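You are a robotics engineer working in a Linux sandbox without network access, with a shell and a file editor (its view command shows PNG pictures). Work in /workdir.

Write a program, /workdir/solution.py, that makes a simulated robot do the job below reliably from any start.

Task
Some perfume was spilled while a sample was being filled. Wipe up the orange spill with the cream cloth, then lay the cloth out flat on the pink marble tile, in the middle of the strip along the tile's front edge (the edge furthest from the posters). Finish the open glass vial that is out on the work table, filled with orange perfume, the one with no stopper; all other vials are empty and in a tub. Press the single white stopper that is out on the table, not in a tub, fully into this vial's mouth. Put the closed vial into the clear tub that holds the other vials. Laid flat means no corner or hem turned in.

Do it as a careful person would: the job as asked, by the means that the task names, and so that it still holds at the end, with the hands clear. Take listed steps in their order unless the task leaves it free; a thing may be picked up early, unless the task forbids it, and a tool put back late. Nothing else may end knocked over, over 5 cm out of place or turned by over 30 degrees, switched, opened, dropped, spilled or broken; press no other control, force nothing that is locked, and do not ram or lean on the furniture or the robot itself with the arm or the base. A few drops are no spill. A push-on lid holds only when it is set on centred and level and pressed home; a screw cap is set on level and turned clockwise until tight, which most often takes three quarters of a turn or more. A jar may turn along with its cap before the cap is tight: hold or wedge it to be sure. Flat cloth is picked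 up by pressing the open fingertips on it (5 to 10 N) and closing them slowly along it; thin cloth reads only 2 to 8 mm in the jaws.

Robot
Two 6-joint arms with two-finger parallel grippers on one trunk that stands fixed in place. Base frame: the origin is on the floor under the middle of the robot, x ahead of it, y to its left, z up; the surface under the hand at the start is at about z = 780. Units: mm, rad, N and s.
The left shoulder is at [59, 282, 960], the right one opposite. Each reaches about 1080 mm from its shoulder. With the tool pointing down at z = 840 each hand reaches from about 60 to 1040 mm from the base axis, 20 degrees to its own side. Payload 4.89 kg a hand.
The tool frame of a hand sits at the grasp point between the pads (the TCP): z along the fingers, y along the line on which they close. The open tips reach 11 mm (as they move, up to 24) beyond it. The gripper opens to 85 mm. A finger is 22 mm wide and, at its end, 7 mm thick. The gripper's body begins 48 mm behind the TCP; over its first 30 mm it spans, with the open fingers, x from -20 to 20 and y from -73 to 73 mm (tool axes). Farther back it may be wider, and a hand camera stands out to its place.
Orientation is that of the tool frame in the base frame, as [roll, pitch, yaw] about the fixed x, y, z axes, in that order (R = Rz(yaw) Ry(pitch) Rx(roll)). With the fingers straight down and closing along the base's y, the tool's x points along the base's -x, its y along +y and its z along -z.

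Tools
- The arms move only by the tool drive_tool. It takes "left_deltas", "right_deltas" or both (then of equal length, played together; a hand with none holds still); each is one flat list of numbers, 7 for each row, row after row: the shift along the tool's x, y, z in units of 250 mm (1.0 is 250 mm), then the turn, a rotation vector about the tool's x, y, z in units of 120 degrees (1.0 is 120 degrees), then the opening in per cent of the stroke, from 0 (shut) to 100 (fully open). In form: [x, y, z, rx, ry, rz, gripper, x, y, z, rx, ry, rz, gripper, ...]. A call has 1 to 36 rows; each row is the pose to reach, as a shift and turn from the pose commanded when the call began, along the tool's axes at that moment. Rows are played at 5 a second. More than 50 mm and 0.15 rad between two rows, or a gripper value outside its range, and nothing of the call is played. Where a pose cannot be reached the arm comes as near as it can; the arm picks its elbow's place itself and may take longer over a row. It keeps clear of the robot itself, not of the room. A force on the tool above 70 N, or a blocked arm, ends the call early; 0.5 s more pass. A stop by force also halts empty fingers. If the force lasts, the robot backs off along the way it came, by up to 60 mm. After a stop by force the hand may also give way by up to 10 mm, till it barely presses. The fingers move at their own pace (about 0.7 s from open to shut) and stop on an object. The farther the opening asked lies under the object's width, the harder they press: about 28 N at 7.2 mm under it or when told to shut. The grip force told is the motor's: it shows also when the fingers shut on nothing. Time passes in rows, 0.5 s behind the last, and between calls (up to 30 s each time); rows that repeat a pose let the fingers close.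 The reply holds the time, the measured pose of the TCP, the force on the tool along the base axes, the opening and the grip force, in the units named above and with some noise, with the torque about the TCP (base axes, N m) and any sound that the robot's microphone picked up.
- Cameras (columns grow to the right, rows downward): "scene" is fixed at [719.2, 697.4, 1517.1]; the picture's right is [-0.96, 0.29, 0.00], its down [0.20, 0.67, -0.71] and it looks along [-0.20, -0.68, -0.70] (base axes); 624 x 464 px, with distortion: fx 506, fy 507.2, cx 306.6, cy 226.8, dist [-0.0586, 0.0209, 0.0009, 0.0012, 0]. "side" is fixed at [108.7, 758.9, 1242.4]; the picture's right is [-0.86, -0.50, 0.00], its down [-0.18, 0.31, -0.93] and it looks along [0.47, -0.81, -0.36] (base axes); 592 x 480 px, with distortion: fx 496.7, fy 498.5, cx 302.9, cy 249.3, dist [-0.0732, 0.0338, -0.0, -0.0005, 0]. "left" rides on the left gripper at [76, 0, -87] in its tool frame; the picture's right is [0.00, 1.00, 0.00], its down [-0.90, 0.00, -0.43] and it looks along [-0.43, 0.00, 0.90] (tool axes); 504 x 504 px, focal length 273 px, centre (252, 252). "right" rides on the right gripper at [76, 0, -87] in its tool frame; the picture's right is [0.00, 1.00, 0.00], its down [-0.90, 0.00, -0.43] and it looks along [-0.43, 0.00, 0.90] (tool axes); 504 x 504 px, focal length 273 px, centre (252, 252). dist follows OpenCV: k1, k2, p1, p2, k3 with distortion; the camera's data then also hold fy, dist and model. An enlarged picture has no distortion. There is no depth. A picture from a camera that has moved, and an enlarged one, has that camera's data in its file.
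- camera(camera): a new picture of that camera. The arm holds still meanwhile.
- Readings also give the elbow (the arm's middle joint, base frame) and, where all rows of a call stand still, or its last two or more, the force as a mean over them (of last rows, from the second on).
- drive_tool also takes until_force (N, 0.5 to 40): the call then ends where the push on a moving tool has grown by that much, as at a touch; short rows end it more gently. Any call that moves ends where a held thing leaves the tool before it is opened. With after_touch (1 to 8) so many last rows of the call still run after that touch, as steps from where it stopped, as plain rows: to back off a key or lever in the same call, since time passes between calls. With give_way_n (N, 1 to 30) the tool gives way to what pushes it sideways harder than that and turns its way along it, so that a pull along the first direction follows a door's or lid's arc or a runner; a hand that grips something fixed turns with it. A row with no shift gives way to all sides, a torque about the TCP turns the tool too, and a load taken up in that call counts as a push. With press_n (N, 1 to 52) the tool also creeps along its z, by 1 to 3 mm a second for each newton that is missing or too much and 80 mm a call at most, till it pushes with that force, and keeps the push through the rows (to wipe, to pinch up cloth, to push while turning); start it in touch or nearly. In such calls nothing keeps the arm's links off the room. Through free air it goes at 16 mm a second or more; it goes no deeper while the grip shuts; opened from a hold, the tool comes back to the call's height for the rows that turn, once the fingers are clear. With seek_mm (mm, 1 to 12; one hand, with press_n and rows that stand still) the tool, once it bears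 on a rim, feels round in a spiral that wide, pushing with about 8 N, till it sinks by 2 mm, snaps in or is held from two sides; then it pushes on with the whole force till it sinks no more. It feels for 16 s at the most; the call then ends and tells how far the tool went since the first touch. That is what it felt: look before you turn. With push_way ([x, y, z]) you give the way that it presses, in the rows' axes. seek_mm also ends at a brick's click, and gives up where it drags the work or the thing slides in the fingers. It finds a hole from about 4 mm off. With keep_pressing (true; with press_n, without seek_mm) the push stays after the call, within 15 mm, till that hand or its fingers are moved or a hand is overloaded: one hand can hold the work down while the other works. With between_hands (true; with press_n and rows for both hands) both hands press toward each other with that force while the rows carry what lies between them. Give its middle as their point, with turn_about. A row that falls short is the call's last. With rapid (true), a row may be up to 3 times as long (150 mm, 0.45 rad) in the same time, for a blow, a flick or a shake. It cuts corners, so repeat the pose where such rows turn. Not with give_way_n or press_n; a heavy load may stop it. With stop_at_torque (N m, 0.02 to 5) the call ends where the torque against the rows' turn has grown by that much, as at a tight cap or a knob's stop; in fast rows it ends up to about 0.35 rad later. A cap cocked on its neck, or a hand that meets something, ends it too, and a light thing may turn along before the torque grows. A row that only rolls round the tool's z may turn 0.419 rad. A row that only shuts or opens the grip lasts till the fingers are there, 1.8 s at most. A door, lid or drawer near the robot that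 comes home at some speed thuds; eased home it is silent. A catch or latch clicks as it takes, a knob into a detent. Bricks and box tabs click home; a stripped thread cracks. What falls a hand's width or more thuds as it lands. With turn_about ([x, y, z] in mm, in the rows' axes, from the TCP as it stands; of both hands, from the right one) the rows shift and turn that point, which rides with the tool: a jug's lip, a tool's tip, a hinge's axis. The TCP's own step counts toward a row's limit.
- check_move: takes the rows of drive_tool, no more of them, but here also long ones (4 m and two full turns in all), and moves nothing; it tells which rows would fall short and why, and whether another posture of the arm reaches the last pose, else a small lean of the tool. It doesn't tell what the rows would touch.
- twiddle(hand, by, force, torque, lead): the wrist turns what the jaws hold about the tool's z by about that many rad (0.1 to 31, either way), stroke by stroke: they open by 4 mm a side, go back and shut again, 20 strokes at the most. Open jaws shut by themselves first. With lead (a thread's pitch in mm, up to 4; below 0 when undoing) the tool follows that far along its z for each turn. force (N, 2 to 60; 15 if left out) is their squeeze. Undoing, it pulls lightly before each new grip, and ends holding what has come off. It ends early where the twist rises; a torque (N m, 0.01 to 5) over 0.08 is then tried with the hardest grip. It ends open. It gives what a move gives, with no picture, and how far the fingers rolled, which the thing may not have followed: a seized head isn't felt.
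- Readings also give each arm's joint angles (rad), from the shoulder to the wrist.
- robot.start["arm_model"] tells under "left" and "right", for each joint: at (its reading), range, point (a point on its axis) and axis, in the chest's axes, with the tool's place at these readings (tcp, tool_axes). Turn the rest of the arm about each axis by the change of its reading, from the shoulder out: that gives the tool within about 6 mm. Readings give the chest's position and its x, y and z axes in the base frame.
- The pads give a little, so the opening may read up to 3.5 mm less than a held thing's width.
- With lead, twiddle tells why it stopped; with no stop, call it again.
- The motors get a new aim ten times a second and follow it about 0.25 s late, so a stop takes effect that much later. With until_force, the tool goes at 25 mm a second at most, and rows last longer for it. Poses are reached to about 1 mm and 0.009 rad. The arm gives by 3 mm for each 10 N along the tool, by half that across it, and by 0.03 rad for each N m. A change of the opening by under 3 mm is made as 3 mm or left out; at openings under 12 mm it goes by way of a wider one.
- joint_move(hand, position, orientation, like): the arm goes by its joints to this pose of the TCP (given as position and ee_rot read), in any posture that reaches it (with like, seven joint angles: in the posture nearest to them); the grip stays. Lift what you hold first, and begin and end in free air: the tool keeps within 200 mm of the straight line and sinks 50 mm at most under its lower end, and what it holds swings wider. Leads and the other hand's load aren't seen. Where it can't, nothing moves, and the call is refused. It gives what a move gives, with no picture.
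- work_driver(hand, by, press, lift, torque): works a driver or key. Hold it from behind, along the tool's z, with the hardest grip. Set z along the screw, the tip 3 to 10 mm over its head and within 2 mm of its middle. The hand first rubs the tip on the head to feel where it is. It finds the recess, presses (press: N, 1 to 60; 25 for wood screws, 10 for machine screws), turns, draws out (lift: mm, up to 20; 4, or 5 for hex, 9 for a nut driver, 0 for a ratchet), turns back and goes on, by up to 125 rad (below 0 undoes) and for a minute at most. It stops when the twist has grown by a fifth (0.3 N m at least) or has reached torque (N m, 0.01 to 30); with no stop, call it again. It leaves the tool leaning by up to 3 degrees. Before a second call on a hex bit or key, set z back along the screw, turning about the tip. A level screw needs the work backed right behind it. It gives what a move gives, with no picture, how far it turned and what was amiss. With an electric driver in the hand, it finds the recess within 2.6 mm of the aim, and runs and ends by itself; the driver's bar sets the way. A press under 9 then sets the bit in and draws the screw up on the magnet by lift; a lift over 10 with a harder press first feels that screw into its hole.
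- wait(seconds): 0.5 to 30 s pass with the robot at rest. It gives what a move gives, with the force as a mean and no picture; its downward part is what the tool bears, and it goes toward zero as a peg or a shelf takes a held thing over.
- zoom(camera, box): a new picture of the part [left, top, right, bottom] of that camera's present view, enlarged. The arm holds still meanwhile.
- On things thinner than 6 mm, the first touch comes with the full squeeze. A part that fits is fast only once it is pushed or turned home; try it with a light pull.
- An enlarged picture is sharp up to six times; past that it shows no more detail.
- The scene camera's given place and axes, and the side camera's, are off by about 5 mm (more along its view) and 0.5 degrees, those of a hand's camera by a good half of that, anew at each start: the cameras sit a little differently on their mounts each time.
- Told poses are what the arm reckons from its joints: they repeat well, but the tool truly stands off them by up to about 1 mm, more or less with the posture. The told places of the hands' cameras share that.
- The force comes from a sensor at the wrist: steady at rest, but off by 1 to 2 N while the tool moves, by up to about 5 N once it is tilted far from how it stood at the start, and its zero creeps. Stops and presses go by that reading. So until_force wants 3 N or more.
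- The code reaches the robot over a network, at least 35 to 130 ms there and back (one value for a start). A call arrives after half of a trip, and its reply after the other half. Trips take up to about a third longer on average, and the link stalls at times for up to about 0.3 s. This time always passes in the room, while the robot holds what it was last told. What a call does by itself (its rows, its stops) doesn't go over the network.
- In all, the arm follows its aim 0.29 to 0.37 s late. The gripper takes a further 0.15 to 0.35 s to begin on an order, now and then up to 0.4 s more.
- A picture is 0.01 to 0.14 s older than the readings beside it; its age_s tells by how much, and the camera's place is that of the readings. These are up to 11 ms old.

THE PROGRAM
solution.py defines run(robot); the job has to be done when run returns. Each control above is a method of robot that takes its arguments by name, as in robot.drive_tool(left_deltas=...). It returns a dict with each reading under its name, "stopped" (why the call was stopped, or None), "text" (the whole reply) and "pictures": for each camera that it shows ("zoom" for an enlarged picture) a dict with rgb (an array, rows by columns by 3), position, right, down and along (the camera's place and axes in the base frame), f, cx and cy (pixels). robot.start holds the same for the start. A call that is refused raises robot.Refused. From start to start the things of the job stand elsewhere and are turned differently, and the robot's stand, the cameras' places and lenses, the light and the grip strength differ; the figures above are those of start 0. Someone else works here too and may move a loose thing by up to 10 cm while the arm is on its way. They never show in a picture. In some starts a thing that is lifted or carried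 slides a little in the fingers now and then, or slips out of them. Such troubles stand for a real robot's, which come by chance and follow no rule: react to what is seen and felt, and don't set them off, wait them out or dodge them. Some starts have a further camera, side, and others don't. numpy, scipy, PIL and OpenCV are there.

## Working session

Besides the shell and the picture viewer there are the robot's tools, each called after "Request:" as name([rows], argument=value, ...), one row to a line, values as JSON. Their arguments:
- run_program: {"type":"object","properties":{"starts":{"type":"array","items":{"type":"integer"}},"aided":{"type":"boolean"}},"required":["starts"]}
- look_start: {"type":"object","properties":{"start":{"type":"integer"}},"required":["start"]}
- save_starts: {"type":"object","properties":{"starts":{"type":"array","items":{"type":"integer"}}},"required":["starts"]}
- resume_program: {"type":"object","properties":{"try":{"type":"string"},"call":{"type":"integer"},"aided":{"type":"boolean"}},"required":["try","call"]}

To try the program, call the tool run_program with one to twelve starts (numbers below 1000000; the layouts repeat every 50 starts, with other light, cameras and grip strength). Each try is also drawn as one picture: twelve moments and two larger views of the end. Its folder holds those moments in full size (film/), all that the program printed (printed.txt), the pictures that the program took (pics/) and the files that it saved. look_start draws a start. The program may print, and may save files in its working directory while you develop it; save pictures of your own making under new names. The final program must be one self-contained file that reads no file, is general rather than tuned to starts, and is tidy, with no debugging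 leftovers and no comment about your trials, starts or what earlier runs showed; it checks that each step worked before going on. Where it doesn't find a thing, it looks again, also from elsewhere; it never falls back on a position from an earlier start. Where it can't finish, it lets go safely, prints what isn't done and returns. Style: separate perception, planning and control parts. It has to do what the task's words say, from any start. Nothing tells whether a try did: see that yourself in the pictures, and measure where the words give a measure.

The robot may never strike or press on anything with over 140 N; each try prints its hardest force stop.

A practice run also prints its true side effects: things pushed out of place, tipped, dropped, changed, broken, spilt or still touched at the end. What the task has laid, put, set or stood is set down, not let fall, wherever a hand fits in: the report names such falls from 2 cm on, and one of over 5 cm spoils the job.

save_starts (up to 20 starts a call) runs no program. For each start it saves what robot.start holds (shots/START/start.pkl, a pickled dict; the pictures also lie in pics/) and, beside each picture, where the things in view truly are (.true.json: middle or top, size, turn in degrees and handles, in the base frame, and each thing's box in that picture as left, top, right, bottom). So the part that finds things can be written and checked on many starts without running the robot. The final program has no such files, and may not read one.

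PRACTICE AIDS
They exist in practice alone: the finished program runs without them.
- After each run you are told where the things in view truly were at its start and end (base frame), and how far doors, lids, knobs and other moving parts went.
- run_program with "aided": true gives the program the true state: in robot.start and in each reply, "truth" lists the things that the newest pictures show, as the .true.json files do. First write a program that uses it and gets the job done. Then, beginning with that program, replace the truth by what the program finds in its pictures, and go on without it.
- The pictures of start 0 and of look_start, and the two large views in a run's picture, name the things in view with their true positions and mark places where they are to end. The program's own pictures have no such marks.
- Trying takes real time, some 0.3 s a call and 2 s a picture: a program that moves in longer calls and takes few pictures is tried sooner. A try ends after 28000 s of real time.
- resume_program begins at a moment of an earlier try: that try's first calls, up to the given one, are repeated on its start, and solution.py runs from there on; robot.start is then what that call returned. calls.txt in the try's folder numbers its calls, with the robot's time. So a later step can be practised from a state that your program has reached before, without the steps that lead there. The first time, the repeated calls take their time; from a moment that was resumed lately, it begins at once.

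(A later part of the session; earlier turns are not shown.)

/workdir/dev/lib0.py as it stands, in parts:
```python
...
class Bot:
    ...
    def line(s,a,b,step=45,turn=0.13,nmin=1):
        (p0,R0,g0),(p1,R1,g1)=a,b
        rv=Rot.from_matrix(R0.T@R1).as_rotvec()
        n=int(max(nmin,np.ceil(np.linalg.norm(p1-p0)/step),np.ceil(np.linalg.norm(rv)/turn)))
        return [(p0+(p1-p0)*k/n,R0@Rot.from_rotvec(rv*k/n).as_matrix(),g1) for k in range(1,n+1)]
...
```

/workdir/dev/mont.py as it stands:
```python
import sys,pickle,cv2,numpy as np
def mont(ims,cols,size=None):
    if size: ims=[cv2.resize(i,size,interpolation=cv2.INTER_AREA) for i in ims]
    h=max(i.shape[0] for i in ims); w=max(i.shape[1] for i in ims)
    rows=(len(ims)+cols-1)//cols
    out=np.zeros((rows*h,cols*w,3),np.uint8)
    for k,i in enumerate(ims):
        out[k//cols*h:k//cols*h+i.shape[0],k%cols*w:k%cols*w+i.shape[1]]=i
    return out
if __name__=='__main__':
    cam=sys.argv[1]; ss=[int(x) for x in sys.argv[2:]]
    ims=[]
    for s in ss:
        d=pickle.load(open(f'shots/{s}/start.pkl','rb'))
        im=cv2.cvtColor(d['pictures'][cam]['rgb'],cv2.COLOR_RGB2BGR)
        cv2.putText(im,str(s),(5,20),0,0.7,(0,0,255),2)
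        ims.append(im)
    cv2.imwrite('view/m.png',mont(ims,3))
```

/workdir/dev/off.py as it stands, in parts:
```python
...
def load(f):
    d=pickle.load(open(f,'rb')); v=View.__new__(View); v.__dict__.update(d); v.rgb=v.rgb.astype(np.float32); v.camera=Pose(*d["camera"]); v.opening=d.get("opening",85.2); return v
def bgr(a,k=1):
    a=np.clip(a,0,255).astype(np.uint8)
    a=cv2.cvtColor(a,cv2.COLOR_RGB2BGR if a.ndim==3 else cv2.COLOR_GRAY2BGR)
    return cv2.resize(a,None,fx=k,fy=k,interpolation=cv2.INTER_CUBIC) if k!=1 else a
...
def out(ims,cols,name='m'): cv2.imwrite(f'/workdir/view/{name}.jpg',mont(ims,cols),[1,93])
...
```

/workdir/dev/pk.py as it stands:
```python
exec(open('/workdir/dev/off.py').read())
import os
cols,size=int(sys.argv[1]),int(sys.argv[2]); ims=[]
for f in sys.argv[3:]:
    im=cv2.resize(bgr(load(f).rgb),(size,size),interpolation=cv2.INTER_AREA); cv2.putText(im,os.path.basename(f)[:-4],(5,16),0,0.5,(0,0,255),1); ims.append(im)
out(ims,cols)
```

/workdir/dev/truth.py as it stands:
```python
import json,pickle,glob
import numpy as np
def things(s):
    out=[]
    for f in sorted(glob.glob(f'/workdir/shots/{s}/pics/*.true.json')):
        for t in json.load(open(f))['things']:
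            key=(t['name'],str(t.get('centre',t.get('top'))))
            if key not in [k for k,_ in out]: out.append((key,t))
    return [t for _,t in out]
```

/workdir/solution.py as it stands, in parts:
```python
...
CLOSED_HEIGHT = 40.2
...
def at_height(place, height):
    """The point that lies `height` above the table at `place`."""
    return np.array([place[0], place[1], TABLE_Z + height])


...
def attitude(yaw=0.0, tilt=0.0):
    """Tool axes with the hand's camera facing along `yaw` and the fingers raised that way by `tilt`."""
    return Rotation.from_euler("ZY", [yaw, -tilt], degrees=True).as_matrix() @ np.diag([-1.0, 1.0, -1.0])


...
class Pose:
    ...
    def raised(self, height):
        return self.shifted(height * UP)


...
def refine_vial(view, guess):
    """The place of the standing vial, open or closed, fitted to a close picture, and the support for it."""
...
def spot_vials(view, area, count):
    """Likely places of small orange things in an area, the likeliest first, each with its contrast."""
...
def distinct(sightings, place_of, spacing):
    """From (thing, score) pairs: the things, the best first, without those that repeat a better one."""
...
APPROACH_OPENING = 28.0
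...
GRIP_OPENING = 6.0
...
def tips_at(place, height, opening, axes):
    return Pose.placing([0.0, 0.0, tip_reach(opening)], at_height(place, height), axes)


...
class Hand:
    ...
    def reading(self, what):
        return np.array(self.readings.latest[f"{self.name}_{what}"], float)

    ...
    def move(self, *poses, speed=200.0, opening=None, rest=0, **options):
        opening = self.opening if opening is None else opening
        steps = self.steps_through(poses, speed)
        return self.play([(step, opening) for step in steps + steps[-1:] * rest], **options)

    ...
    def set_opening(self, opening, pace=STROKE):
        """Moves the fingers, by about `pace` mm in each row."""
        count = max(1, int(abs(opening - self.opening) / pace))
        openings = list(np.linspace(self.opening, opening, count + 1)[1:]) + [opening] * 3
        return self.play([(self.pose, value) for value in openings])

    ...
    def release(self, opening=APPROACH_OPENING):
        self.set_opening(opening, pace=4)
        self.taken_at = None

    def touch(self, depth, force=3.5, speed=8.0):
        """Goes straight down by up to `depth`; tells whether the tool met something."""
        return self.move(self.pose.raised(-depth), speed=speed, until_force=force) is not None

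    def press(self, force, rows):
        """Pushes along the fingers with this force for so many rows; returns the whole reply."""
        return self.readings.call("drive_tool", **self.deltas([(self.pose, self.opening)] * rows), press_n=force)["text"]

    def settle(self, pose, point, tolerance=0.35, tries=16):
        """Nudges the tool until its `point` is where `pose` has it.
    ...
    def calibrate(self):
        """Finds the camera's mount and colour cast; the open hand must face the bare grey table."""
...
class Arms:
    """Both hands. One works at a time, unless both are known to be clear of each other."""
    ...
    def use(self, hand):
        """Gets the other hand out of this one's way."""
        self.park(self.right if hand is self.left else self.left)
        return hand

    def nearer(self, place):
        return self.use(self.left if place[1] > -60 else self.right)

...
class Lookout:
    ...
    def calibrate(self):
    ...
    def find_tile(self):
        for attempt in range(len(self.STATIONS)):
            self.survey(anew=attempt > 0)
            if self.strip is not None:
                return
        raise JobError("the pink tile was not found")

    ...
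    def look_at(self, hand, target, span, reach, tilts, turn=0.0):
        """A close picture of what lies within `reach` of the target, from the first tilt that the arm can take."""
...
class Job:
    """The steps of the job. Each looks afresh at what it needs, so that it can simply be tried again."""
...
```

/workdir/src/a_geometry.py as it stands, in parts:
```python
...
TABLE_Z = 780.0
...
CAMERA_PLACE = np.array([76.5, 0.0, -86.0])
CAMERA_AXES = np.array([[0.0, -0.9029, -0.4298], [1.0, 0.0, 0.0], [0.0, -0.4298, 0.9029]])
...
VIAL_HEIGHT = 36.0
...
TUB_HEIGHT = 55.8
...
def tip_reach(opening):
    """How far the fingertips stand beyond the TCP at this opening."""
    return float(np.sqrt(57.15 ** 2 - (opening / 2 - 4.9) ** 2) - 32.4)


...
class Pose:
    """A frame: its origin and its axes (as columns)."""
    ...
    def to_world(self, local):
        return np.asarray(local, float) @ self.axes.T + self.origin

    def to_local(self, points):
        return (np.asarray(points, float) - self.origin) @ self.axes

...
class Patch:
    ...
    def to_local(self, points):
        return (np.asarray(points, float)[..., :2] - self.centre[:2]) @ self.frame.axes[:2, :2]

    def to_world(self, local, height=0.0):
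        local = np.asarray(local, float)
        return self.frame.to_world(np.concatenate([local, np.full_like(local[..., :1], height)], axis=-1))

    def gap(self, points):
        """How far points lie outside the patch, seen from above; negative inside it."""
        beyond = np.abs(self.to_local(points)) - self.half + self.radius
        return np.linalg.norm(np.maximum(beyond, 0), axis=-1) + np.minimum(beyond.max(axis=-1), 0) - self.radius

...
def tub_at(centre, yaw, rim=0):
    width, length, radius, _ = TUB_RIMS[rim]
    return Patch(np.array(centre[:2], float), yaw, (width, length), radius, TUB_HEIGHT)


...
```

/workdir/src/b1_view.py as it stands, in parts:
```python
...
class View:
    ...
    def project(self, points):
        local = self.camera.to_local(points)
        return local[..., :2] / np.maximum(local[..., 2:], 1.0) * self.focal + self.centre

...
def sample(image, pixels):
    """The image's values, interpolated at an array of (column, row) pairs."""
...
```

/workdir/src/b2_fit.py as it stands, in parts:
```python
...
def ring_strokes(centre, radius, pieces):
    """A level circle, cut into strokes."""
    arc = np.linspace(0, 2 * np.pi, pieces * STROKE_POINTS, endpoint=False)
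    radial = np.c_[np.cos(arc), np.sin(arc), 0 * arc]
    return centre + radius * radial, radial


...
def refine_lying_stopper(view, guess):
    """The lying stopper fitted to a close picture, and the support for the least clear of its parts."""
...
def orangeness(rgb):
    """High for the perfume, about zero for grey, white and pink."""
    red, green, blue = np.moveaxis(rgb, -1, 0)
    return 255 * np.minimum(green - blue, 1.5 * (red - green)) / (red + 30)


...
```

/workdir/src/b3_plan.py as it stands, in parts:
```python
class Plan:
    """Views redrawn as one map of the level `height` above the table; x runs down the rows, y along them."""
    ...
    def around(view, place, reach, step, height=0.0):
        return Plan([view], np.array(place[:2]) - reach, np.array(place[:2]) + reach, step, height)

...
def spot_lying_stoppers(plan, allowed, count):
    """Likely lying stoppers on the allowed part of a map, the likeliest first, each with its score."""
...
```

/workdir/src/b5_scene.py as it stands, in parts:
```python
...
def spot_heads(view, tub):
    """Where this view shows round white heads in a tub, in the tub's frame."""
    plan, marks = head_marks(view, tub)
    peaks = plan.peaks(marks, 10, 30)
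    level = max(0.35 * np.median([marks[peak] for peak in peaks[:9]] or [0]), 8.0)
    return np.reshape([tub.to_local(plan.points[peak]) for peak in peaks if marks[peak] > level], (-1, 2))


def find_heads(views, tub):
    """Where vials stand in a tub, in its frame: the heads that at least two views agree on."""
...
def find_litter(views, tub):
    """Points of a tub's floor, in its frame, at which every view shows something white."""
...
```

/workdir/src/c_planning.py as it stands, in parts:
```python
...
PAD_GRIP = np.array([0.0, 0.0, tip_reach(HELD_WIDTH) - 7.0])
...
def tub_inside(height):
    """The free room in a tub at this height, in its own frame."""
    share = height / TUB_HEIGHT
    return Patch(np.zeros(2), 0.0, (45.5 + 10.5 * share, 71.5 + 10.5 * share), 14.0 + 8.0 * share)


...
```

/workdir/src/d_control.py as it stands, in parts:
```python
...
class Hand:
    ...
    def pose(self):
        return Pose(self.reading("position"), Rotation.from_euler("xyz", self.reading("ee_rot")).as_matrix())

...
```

View /workdir/view/m.jpg

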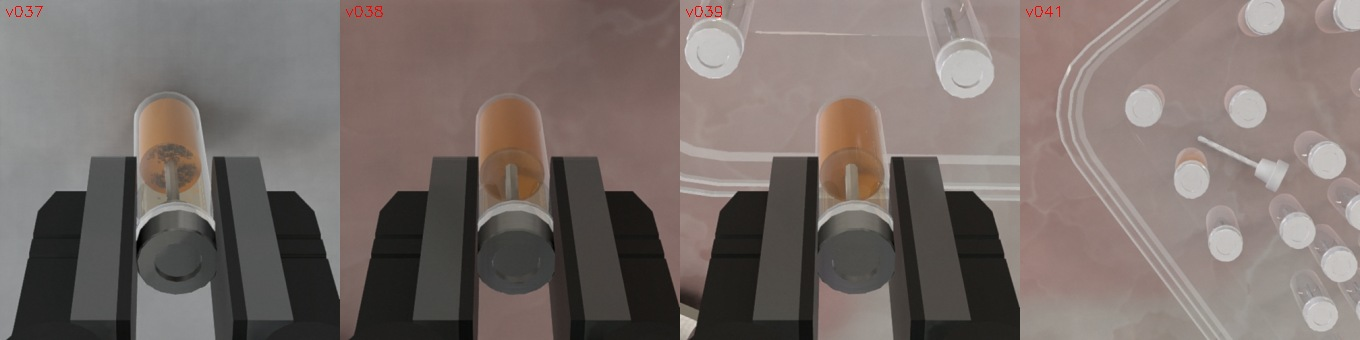

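```bash
cd /workdir; sed -n '/> press_stopper/,/> stow/p' runs/017_start888028/log.txt | cut -c1-130; cat > dev/t3.py <<'E'
exec(open('/workdir/dev/off.py').read())
ims=[]
for f in ['017_start888028/v036','017_start888028/v037','017_start888028/v038','016_start3/v037']:
    v=load(f'/workdir/runs/{f}.pkl'); im=bgr(v.rgb*1.3)[110:460,152:352]; ims.append(cv2.resize(im,None,fx=1.7,fy=1.7,interpolation=cv2.INTER_CUBIC))
out(ims,4)
E
python3 dev/t3.py
```

```text
 184.8 > press_stopper
 188.0     refine_vial (V31) -> ([360.31  -2.74] 0.34)
 194.6     settle 3 [-0.15 -0.23 -0.16]
 198.0     * stopped in row 14 (left hand): touch  left [360.8  -2.7 845.5] [0.  0.2 0.9] w 0.00
 199.9     press 10 tip [361.32  -3.66 819.96] [0.  0.7 9.5]
 201.7     * None heard: snap left [362.2  -3.7 843.2] [-0.6  1.  19. ] w 0.00
 201.7     press 18 tip [362.35  -3.79 818.66] [-0.6  1.  19. ]
 203.2     press 18 tip [362.49  -3.62 818.66] [ 0.2  0.5 18.6]
 207.2     * stopped in row 6 (left hand): touch  left [359.5  -2.8 844.2] [ 0.6 -0.3  1.3] w 0.00
 208.7 > stow_vial
```

View /workdir/view/m.jpg

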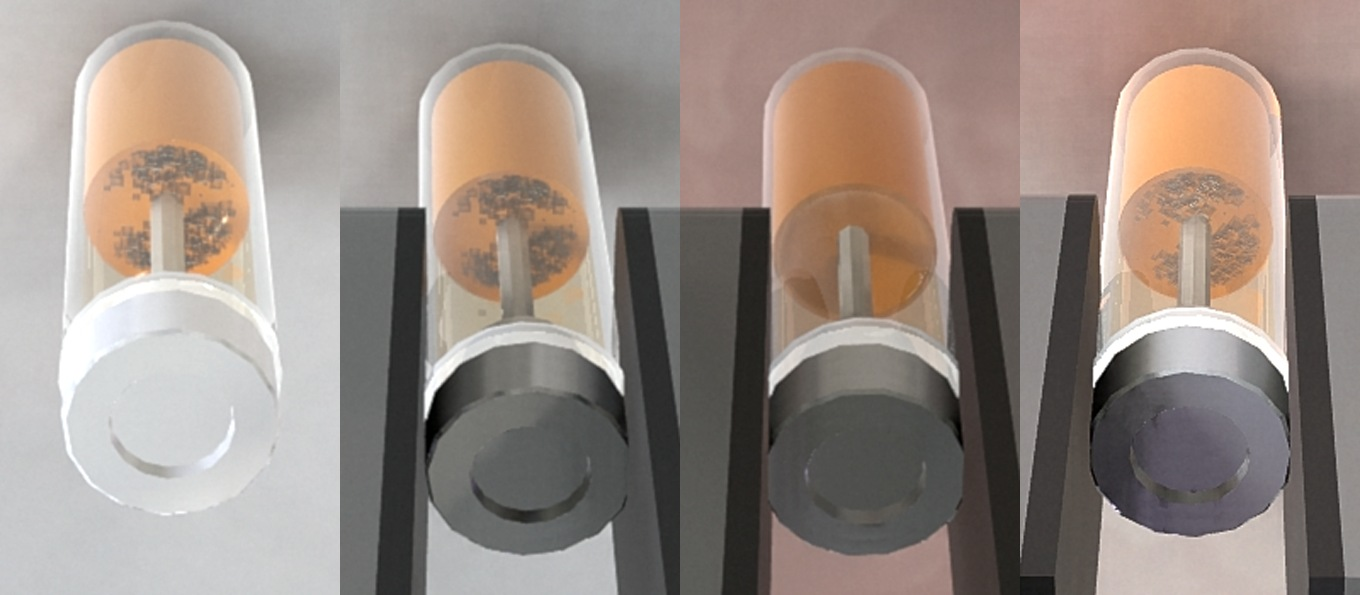

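```bash
cd /workdir
cat > dev/t3.py <<'E'
exec(open('/workdir/dev/off.py').read())
ims=[]
for f in ['016_start3/v040']:
    v=load(f'/workdir/runs/{f}.pkl')
    v.camera=Pose(CAMERA_PLACE,CAMERA_AXES)
    tip=tip_reach(12.2)
    for xs in (7.5,13):
        b,y=np.mgrid[-5:70:0.125,-45:45:0.125]
        P=np.dstack([np.full_like(y,xs),y,tip-b])
        im=bgr(sample(v.rgb,v.project(P))**0.7*7)
        for k in range(0,70,10): cv2.line(im,(0,int((k+5)*8)),(720,int((k+5)*8)),(0,255,0),1); cv2.putText(im,str(k),(2,int((k+5)*8)-2),0,.45,(0,0,255))
        for k in range(-40,41,10): cv2.line(im,(int((k+45)*8),0),(int((k+45)*8),600),(0,255,0),1)
        ims.append(im)
out(ims,2)
E
python3 dev/t3.py; python3 - <<'E'
import sys; sys.path.insert(0,'/workdir/dev')
from truth import things
import numpy as np
r=[]
for s in range(40):
    try: T=things(s)
    except Exception as e: continue
    T=T.values() if isinstance(T,dict) else T
    t=[t for t in T if t['name']=='vial tub'][0]; p=t.get('top') or t.get('middle')
    r.append((round(np.hypot(p[0]-59,p[1]-282)),s))
print(sorted(r)[::-1][:12])
E
```

```text
[(920, 37), (903, 20), (903, 9), (879, 21), (869, 3), (865, 6), (827, 39), (824, 30), (821, 16), (817, 33), (814, 38), (812, 26)]
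```

View /workdir/view/m.jpg

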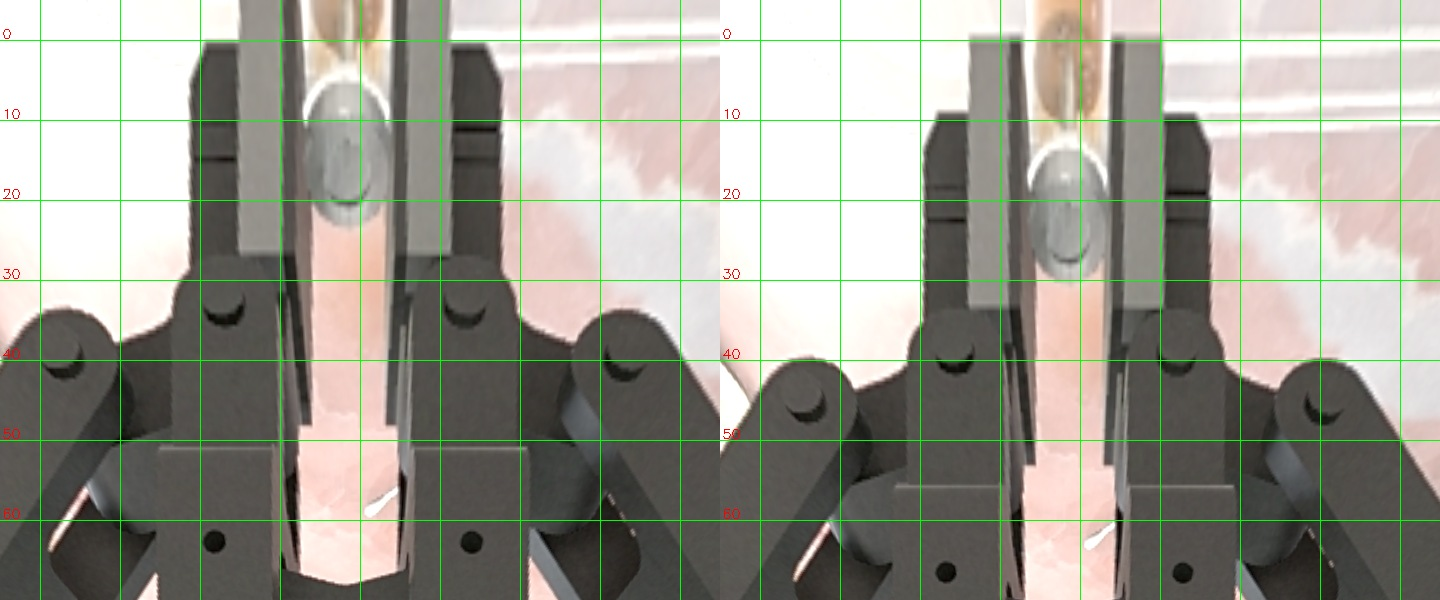

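```bash
cd /workdir; cat > dev/t4.py <<'E'
exec(open('/workdir/dev/off.py').read())
import re,os
from multiprocessing import Pool
def one(d):
    log=open(d+'/log.txt').read()
    if '< choose_spot' not in log: return None
    tail=log[log.rfind('> stow_vial'):]
    fits=re.findall(r'refine_tub \(V(\d+)\) -> \(P\(([-\d.]+),([-\d.]+),([-\d.]+)\) ([\d.]+)',tail)
    views=[load(f'{d}/v{int(f[0]):03d}.pkl') for f in fits]
    b=max(fits[:-1],key=lambda f:float(f[4])); tub=tub_at([float(b[1]),float(b[2])],float(b[3]))
    heads=find_heads(views[:-1],tub); litter=find_litter(views[:-1],tub)
    pickle.dump(dict(tub=(tub.centre,tub.yaw),heads=heads,litter=litter),open(d+'/tub.pkl','wb'))
    axes=views[-1].camera.axes@CAMERA_AXES.T
    p=np.array(re.findall(r'touch .*?\[([^\]]*)\]',tail)[-1].split(),float); pose=Pose(p,axes)
    half=16.5/2; tip=tip_reach(16.5); res=[]
    for name,prof in (('pad',lambda b:7.5),('vis',lambda b:np.interp(b,[5,9,36,41],[11,13.3,13.3,36])),('hull',lambda b:np.interp(b,[5,9,41],[11,14,36]))):
        P=np.array([(x,s*(half+t*prof(b)),tip-b) for x in (-7.5,-3,3,7.5) for s in(-1,1) for b in range(5,46,2) for t in (.5,.75,1)])
        W=pose.to_world(P); h=W[:,2]-TABLE_Z; L=tub.to_local(W)
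        dh=np.hypot(np.maximum(cKDTree(heads).query(L)[0]-6,-9),np.maximum(h-41.8,0))*np.where((cKDTree(heads).query(L)[0]<6)&(h<41.8),-1,1)
        dh=np.where((cKDTree(heads).query(L)[0]<6)&(h>=41.8),h-41.8,dh)
        w=min(-tub_inside(hh).gap(l) for l,hh in zip(L,h) if hh<TUB_HEIGHT)
        res.append(f'{name} {dh.min():.1f}/{w:.1f}')
    after=''
    if int(d.split('/')[-1][:3])>=16:
        v=load(sorted(glob.glob(d+'/v*.pkl'))[-1]); h2=spot_heads(v,tub); sp=tub.to_local(pose.to_world(PAD_GRIP))
        near=heads[np.linalg.norm(heads-sp,axis=1)<40]
        after=f'own {cKDTree(h2).query(sp)[0]:.1f} nb {np.round(cKDTree(h2).query(near)[0],1)}'
    return d[5:]+' '+' '.join(res)+' '+after
for r in Pool(6).map(one,sorted(glob.glob('runs/01[567]_*'))):
    if r: print(r)
E
python3 dev/t4.py
```

```text
015_start2 pad 3.8/23.0 vis -1.9/18.1 hull -5.3/8.6 
015_start5 pad 3.7/23.4 vis -2.0/18.4 hull -5.0/8.8 
015_start9 pad 3.4/23.5 vis -2.4/18.6 hull -4.9/8.9 
016_start10 pad 4.8/8.7 vis -1.0/8.7 hull -4.3/8.2 own 1.1 nb [0.3 0.4 0.5]
016_start11 pad 4.2/8.0 vis -1.6/8.0 hull -4.9/8.0 own 0.7 nb [0.8 0.8 1.3]
016_start12 pad 3.7/23.6 vis -2.1/18.6 hull -5.3/9.1 own 0.3 nb [0.7 0.5 0.7 0.5 1. ]
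016_start13 pad 3.5/22.7 vis -2.2/17.7 hull -5.0/8.2 own 1.5 nb [0.5 0.4 0.7 0.5 0.5]
016_start14 pad 5.2/8.1 vis -0.5/7.9 hull -3.9/7.9 own 0.3 nb [0.2 0.6 0.3]
016_start15 pad 3.6/23.3 vis -2.1/18.3 hull -5.6/8.8 own 0.6 nb [0.7 1.1 0.4 0.7 1.1]
016_start16 pad 4.7/9.0 vis -1.1/8.9 hull -4.4/8.1 own 0.3 nb [0.4 0.8 0.2]
016_start3 pad 5.1/8.5 vis -0.7/8.4 hull -4.2/8.4 own 0.7 nb [0.4 0.3 0.3]
016_start4 pad 4.3/9.4 vis -1.4/9.3 hull -4.3/9.1 own 0.8 nb [0.4 0.  0.2]
016_start5 pad 3.4/22.6 vis -2.2/17.6 hull -4.5/8.1 own 0.3 nb [0.7 0.5 0.6 0.4 0.7]
016_start7 pad 4.2/8.9 vis -1.6/8.7 hull -4.9/8.7 own 0.5 nb [0.2 0.7 0.4]
016_start8 pad 4.9/9.2 vis -0.7/9.1 hull -3.4/8.6 own 0.8 nb [0.6 0.7 0.2]
017_start17 pad 3.4/23.8 vis -2.4/18.8 hull -5.8/9.2 own 1.0 nb [1.2 0.7 1.5 1.3 1.5]
017_start18 pad 4.2/8.9 vis -1.6/8.8 hull -5.0/8.8 own 0.5 nb [0.6 0.3 0.5]
017_start19 pad 3.8/23.1 vis -2.0/18.1 hull -5.4/8.6 own 1.1 nb [1.1 0.8 1.2 0.8 1.2]
017_start20 pad 2.6/4.5 vis -2.6/-0.4 hull -3.9/-12.3 own 9.0 nb [ 3.   1.9 27.4]
017_start2022 pad 5.1/8.0 vis -0.7/7.8 hull -4.1/7.8 own 1.4 nb [0.8 0.7 1.1]
017_start3023 pad 5.1/9.2 vis -0.4/9.1 hull -3.3/8.1 own 1.5 nb [0.4 0.2 0.3]
017_start4024 pad 3.4/23.1 vis -2.4/18.1 hull -5.8/8.5 own 0.8 nb [0.2 0.3 0.6 0.2 0.2]
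017_start55025 pad 5.3/8.6 vis -0.5/8.4 hull -4.0/8.4 own 0.7 nb [0.9 0.9 1.2]
017_start66026 pad 4.3/8.8 vis -1.4/8.8 hull -4.7/7.8 own 0.6 nb [0.2 0.7 0.7]
017_start777027 pad 3.4/23.1 vis -2.4/18.1 hull -5.8/8.5 own 0.3 nb [0.5 0.6 1.  1.  1.1]
017_start888028 pad 4.0/8.8 vis -1.6/8.7 hull -4.3/8.7 own 0.8 nb [0.2 0.2 0.5]
```

```bash
cd /workdir; cat > dev/e20.py <<'E'


def run(robot):
    arms = Arms(robot); h = arms.left; h.opening = APPROACH_OPENING
    home = h.pose
    call = h.readings.call
    def c2(control, **k):
        r = call(control, **k)
        for l in r['text'].split('\n'):
            if l.startswith('heard'): print('   ', r['time'], l, r['left_grip_width'])
        return r
    h.readings.call = c2
    for g in (9.0, 9.0, 8.0, 6.0, 6.0, 3.0, 0.0):
        h.set_opening(g, pace=4); w = [h.width]; f = float(h.reading('grip_force'))
        h.move(home.raised(12), speed=30)
        for k in range(2):
            h.move(Pose(np.array([639.0, 88.7, home.origin[2] + 12]), attitude(-60 + 120 * k)), speed=60); w.append(h.width)
            h.move(home.raised(12), speed=60); w.append(h.width)
        h.move(home.raised(4), speed=30, rest=1); h.touch(6); h.release(); home = h.pose
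        print(g, f, w, home.origin)
E
cat src/[a-d]*.py dev/e20.py > solution.py
```

```text
(no output)
```

Request:
resume_program(try="017_start888028", call=148)

```text
start 888028: the program ran to its end; ended at 456 s after 63 calls; force stops 0; side effects: none; picture: runs/018_start888028/film.png
truly, at the start (base frame, mm): cleaning cloth middle [804.0, -35.0, 784.0], its own corners [[751.0, 41.0, 785.0], [723.0, -76.0, 783.0], [856.0, -110.0, 784.0], [883.0, 4.0, 786.0]], 98% lying open; pink tile front edge top [680.0, -50.0, 780.0], turned -90.0 degrees; glass vial middle [360.0, -2.0, 798.0], turned 176.0 degrees; vial tub top [745.0, 166.0, 782.0], turned -61.0 degrees; vial stopper middle [683.0, 147.0, 804.0], turned -145.0 degrees; vial stopper middle [686.0, 175.0, 804.0], turned 141.0 degrees; vial stopper middle [710.0, 187.0, 804.0], turned 67.0 degrees; vial stopper middle [711.0, 139.0, 804.0], turned 104.0 degrees; glass vial middle [683.0, 147.0, 800.0], turned -145.0 degrees; vial stopper middle [707.0, 105.0, 804.0], turned 178.0 degrees; glass vial middle [686.0, 175.0, 800.0], turned 141.0 degrees; vial stopper middle [726.0, 197.0, 804.0], turned -7.0 degrees; vial stopper middle [731.0, 164.0, 804.0], turned 30.0 degrees; glass vial middle [710.0, 187.0, 800.0], turned 67.0 degrees; glass vial middle [711.0, 139.0, 800.0], turned 104.0 degrees; glass vial middle [707.0, 105.0, 800.0], turned 178.0 degrees
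truly, at the end (base frame, mm): cleaning cloth middle [680.0, -50.0, 783.0], its own corners [[609.0, 13.0, 785.0], [612.0, -110.0, 783.0], [749.0, -111.0, 784.0], [746.0, 9.0, 787.0]], 100% lying open; pink tile front edge top [680.0, -50.0, 780.0], turned -90.0 degrees; glass vial middle [363.0, -2.0, 798.0], turned 162.0 degrees; vial tub top [745.0, 166.0, 782.0], turned -61.0 degrees; vial stopper middle [363.0, -2.0, 803.0], turned 52.0 degrees; vial stopper middle [683.0, 147.0, 804.0], turned -145.0 degrees; glass vial middle [683.0, 147.0, 800.0], turned -145.0 degrees; vial stopper middle [707.0, 105.0, 804.0], turned 178.0 degrees; glass vial middle [707.0, 105.0, 800.0], turned 178.0 degrees; vial stopper middle [686.0, 175.0, 804.0], turned 141.0 degrees; vial stopper middle [711.0, 139.0, 804.0], turned 104.0 degrees; glass vial middle [711.0, 139.0, 800.0], turned 104.0 degrees; vial stopper middle [710.0, 187.0, 804.0], turned 67.0 degrees; glass vial middle [710.0, 187.0, 800.0], turned 67.0 degrees; vial stopper middle [731.0, 164.0, 804.0], turned 30.0 degrees; glass vial middle [731.0, 164.0, 800.0], turned 30.0 degrees
9.0 10.4 [12.1, 11.7, 11.7, 11.7, 11.7] [360.4  -2.1 830.5]
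9.0 7.5 [11.7, 11.7, 11.7, 11.7, 11.7] [361.3  -1.9 830.4]
8.0 11.6 [11.7, 11.7, 11.7, 11.7, 11.3] [361.5  -2.4 830.6]
6.0 16.8 [11.3, 11.3, 11.3, 11.3, 11.3] [362.5  -2.9 830.7]
6.0 16.7 [11.3, 11.3, 11.3, 11.3, 11.3] [362.6  -3.2 830.7]
3.0 25.7 [11.3, 11.3, 11.3, 11.3, 11.3] [362.9  -2.8 830.6]
0.0 22.2 [11.3, 11.3, 11.3, 11.3, 11.3] [363.3  -3.1 830.6]
```

```bash
cd /workdir; cat > dev/e21.py <<'E'


def run(robot):
    print(robot.start['text'][:600])
    arms = Arms(robot); h = arms.left; h.opening = GRIP_OPENING
    h.move(h.pose.raised(-8), speed=30, rest=1); h.touch(8); place = h.pose.origin[:2]; axes = h.pose.axes
    h.release(); h.move(h.pose.raised(30), speed=40); h.set_opening(0.0)
    tips, pose = np.array([0.0, 0.0, tip_reach(0.0)]), tips_at(place, CLOSED_HEIGHT, 0.0, axes)
    for k in range(2):
        h.move(pose.raised(5), speed=25, rest=1); h.settle(pose.raised(5), tips)
        h.touch(9, speed=3); print('touch', h.pose.to_world(tips))
        for f in (10, 18, 24):
            t = h.press(f, 6); print(f, h.pose.to_world(tips), [l for l in t.split('\n') if 'heard' in l])
    h.move(pose.raised(50), speed=25)
E
cat src/[a-d]*.py dev/e21.py > solution.py
```

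```text
(no output)
```

Request:
resume_program(try="017_start888028", call=152)

```text
start 888028: the program ran to its end; ended at 286 s after 27 calls; force stops 0; side effects: none; picture: runs/019_start888028/film.png
truly, at the start (base frame, mm): cleaning cloth middle [804.0, -35.0, 784.0], its own corners [[751.0, 41.0, 785.0], [723.0, -76.0, 783.0], [856.0, -110.0, 784.0], [883.0, 4.0, 786.0]], 98% lying open; pink tile front edge top [680.0, -50.0, 780.0], turned -90.0 degrees; glass vial middle [360.0, -2.0, 798.0], turned 176.0 degrees; vial tub top [745.0, 166.0, 782.0], turned -61.0 degrees; vial stopper middle [683.0, 147.0, 804.0], turned -145.0 degrees; vial stopper middle [686.0, 175.0, 804.0], turned 141.0 degrees; vial stopper middle [710.0, 187.0, 804.0], turned 67.0 degrees; vial stopper middle [711.0, 139.0, 804.0], turned 104.0 degrees; glass vial middle [683.0, 147.0, 800.0], turned -145.0 degrees; vial stopper middle [707.0, 105.0, 804.0], turned 178.0 degrees; glass vial middle [686.0, 175.0, 800.0], turned 141.0 degrees; vial stopper middle [726.0, 197.0, 804.0], turned -7.0 degrees; vial stopper middle [731.0, 164.0, 804.0], turned 30.0 degrees; glass vial middle [710.0, 187.0, 800.0], turned 67.0 degrees; glass vial middle [711.0, 139.0, 800.0], turned 104.0 degrees; glass vial middle [707.0, 105.0, 800.0], turned 178.0 degrees
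truly, at the end (base frame, mm): cleaning cloth middle [680.0, -50.0, 783.0], its own corners [[609.0, 13.0, 785.0], [612.0, -110.0, 783.0], [749.0, -111.0, 784.0], [746.0, 9.0, 787.0]], 100% lying open; pink tile front edge top [680.0, -50.0, 780.0], turned -90.0 degrees; glass vial middle [638.0, 88.0, 798.0], turned 163.0 degrees; vial stopper middle [638.0, 88.0, 803.0], turned 53.0 degrees; vial stopper middle [707.0, 105.0, 804.0], turned 178.0 degrees; vial stopper middle [683.0, 147.0, 804.0], turned -145.0 degrees; glass vial middle [707.0, 105.0, 800.0], turned 178.0 degrees; vial stopper middle [711.0, 139.0, 804.0], turned 104.0 degrees; vial stopper middle [686.0, 175.0, 804.0], turned 141.0 degrees; glass vial middle [711.0, 139.0, 800.0], turned 104.0 degrees; vial stopper middle [731.0, 164.0, 804.0], turned 30.0 degrees; vial stopper middle [710.0, 187.0, 804.0], turned 67.0 degrees; vial stopper middle [756.0, 128.0, 804.0], turned -44.0 degrees; glass vial middle [731.0, 164.0, 800.0], turned 30.0 degrees; glass vial middle [710.0, 187.0, 800.0], turned 67.0 degrees; vial stopper middle [754.0, 153.0, 804.0], turned -81.0 degrees
time: 241.7
left_position: [639.1, 88.9, 843.6]
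left_ee_rot: [-3.14, 0.0, 2.17]
left_force: [-0.3, -0.5, -0.4]
left_torque: [0.06, -0.04, 0.01]
left_grip_width: 12.1
left_grip_force: 16.2
left_joint angles: [0.318, 0.586, 0.0, 1.607, 2.192, 1.571, -0.654]
left_elbow: [281.0, 340.0, 1313.9]
right_position: [379.4, -539.7, 1080.3]
right_ee_rot: [-3.137, -0.002, 3.14]
right_force: [-0.2, -0.1, 1.0]
right_torque: [0.04, 0.0, 0.02]
right_grip_width: 85.0
right_grip_force: 0.1
right_joint angles: [-0.759, -0.431, 0.0, 2.063, 1.634, 1.574, -0.757]
right_elbow: [-64.1, -293.1, 1346.1]
left joints allo
touch [639.38799024  88.29179771 819.56045303]
10 [639.94611407  88.00177786 818.96049211] []
18 [640.61431115  87.58881499 818.76071751] []
24 [640.98250546  87.27589911 818.56113923] []
touch [639.58432991  88.64873104 819.86050211]
10 [639.73227414  88.42204222 819.16047984] []
18 [639.90278289  88.18971914 818.86128874] []
24 [640.87099798  88.37707599 818.76195583] []
```

```bash
cd /workdir
cat > dev/e22.py <<'E'


def run(robot):
    job = Job(robot); arms, scene = job.arms, job.scene; h = arms.left; h.opening = GRIP_OPENING
    h.move(h.pose.raised(60), speed=60); h.move(Pose(at_height((540, 120), 110), attitude(0, 25)), rest=2); h.set_opening(20)
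    scene.calibrate(); scene.find_tile()
    S = distinct([seen for view in scene.views for seen in spot_vials(view, scene.area, 3)], lambda p: p, 15)
    print([(np.round(p), round(s)) for view in scene.views for p, s in spot_vials(view, scene.area, 2)])
    for turn in (0, 60):
        v = scene.look_at(arms.nearer(S[0]), at_height(S[0], 18), 250, 40, (10, 25, -5), turn); print(refine_vial(v, S[0]))
    v = scene.look_at(arms.use(arms.right), at_height(S[0], 6), 240, 38, (-12, 0, 15))
    v = scene.look_at(arms.use(arms.right), at_height(S[0], 6), 150, 30, (-41,))
E
cat src/*.py dev/e22.py dev/log.py > solution.py
```

```text
(no output)
```

Request:
resume_program(try="017_start888028", call=149)

```text
start 888028: the program ran to its end; ended at 309 s after 44 calls; force stops 0; side effects: none; picture: runs/020_start888028/film.png
truly, at the start (base frame, mm): cleaning cloth middle [804.0, -35.0, 784.0], its own corners [[751.0, 41.0, 785.0], [723.0, -76.0, 783.0], [856.0, -110.0, 784.0], [883.0, 4.0, 786.0]], 98% lying open; pink tile front edge top [680.0, -50.0, 780.0], turned -90.0 degrees; glass vial middle [360.0, -2.0, 798.0], turned 176.0 degrees; vial tub top [745.0, 166.0, 782.0], turned -61.0 degrees; vial stopper middle [683.0, 147.0, 804.0], turned -145.0 degrees; vial stopper middle [686.0, 175.0, 804.0], turned 141.0 degrees; vial stopper middle [710.0, 187.0, 804.0], turned 67.0 degrees; vial stopper middle [711.0, 139.0, 804.0], turned 104.0 degrees; glass vial middle [683.0, 147.0, 800.0], turned -145.0 degrees; vial stopper middle [707.0, 105.0, 804.0], turned 178.0 degrees; glass vial middle [686.0, 175.0, 800.0], turned 141.0 degrees; vial stopper middle [726.0, 197.0, 804.0], turned -7.0 degrees; vial stopper middle [731.0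, 164.0, 804.0], turned 30.0 degrees; glass vial middle [710.0, 187.0, 800.0], turned 67.0 degrees; glass vial middle [711.0, 139.0, 800.0], turned 104.0 degrees; glass vial middle [707.0, 105.0, 800.0], turned 178.0 degrees
truly, at the end (base frame, mm): cleaning cloth middle [680.0, -50.0, 783.0], its own corners [[609.0, 13.0, 785.0], [612.0, -110.0, 783.0], [749.0, -111.0, 784.0], [746.0, 9.0, 787.0]], 100% lying open; pink tile front edge top [680.0, -50.0, 780.0], turned -90.0 degrees; glass vial middle [576.0, 106.0, 786.0], turned 97.0 degrees; vial tub top [745.0, 166.0, 782.0], turned -61.0 degrees; vial stopper middle [683.0, 147.0, 804.0], turned -145.0 degrees; vial stopper middle [686.0, 175.0, 804.0], turned 141.0 degrees; vial stopper middle [707.0, 105.0, 804.0], turned 178.0 degrees; vial stopper middle [711.0, 139.0, 804.0], turned 104.0 degrees; vial stopper middle [580.0, 107.0, 786.0], turned -83.0 degrees; glass vial middle [683.0, 147.0, 800.0], turned -145.0 degrees; glass vial middle [686.0, 175.0, 800.0], turned 141.0 degrees; vial stopper middle [710.0, 187.0, 804.0], turned 67.0 degrees; glass vial middle [707.0, 105.0, 800.0], turned 178.0 degrees; glass vial middle [711.0, 139.0, 800.0], turned 104.0 degrees; vial stopper middle [731.0, 164.0, 804.0], turned 30.0 degrees; glass vial middle [710.0, 187.0, 800.0], turned 67.0 degrees
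[(array([575., 106.]), 16), (array([736., 176.]), 2), (array([575., 108.]), 21), (array([878., 210.]), 4), (array([886., -26.]), 5), (array([958.,  54.]), 2), (array([ 613., -218.]), 3), (array([ 637., -105.]), 3), (array([575., 102.]), 20), (array([881., -32.]), 5), (array([884., -33.]), 6), (array([ 908., -254.]), 3)]
(array([582.21, 106.65]), 0.2821114365124421)
(array([583.57, 108.45]), 0.17860840986925045)
```

```bash
cd /workdir; grep '\*' runs/020_start888028/log.txt | cut -c1-150; ls runs/020_start888028/v*.pkl | tail -4; python3 dev/pk.py 4 340 $(ls runs/020_start888028/v*.pkl | tail -4)
```

```text
runs/020_start888028/v012.pkl
runs/020_start888028/v013.pkl
runs/020_start888028/v014.pkl
runs/020_start888028/v015.pkl
```

View /workdir/view/m.jpg

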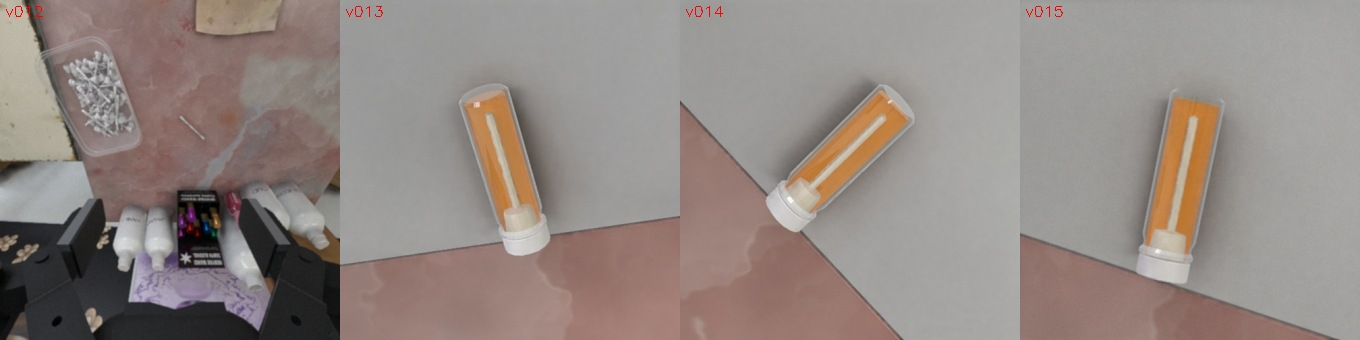

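```bash
cd /workdir; cat > dev/t5.py <<'E'
exec(open('/workdir/dev/off.py').read())
import re
from multiprocessing import Pool
def lying(v,p):
    plan=Plan.around(v,p,36,0.6,height=3.5); r=spot_lying_stoppers(plan,np.ones(plan.seen.shape,bool),1)
    if not r: return 0,0,None
    s,sup=refine_lying_stopper(v,r[0][0]); return sup,r[0][1],s
def mouth(v,p):
    pts=np.vstack([ring_strokes(at_height(p,VIAL_HEIGHT+1),r,3)[0] for r in (0.7,1.4,2.1)])
    return np.median(orangeness(sample(v.rgb,v.project(pts))))
def one(d):
    log=open(d+'/log.txt').read(); res=[]
    for m in re.finditer(r'refine_vial \(V(\d+)\) -> \(\[\s*([-\d.]+)\s+([-\d.]+)\s*\] ([-\d.]+)\)\n.*is_open',log):
        v=load(f'{d}/v{int(m[1]):03d}.pkl'); p=np.array([float(m[2]),float(m[3])])
        capped='measure_over' in log[:m.start()]
        res.append((capped,mouth(v,p),float(m[4]))+(lying(v,p)[:2] if capped else (0,0)))
    return res
R=np.array(sum(Pool(6).map(one,sorted(glob.glob('runs/01[67]_*'))),[]))
for c in (0,1):
    r=R[R[:,0]==c]; print(c,len(r),'mouth',np.percentile(r[:,1],[0,5,50,95,100]),'sup',np.percentile(r[:,2],[0,5,50,100]),'lying',np.percentile(r[:,3],[50,95,100]),np.percentile(r[:,4],[50,95,100]))
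for i in (13,14,15): 
    v=load(f'runs/020_start888028/v{i:03d}.pkl'); print(lying(v,[575,106]),mouth(v,refine_vial(v,[575,106])[0]))
E
python3 dev/t5.py
```

```text
0 73 mouth [ 9.78 11.66 28.79 37.25 41.25] sup [0.29 0.3  0.42 0.47] lying [0. 0. 0.] [0. 0. 0.]
1 46 mouth [-2.3  -0.8   1.52  3.04  3.61] sup [0.29 0.31 0.41 0.46] lying [0.1  0.17 0.2 ] [0.86 0.94 1.02]
(0.6264643419614879, np.float32(1.9513446), Stopper(top=array([600.36, 108.29, 786.48]), axis=array([-0.98, -0.13, -0.15]))) -0.7316062808613273
(0.6320394718029445, np.float32(2.0014513), Stopper(top=array([599.76, 109.65, 786.48]), axis=array([-0.99, -0.07, -0.15]))) 3.987617244918999
(0.6491460108762324, np.float32(1.8459547), Stopper(top=array([599.  , 108.43, 786.48]), axis=array([-0.98, -0.11, -0.15]))) 36.46952780106015
```

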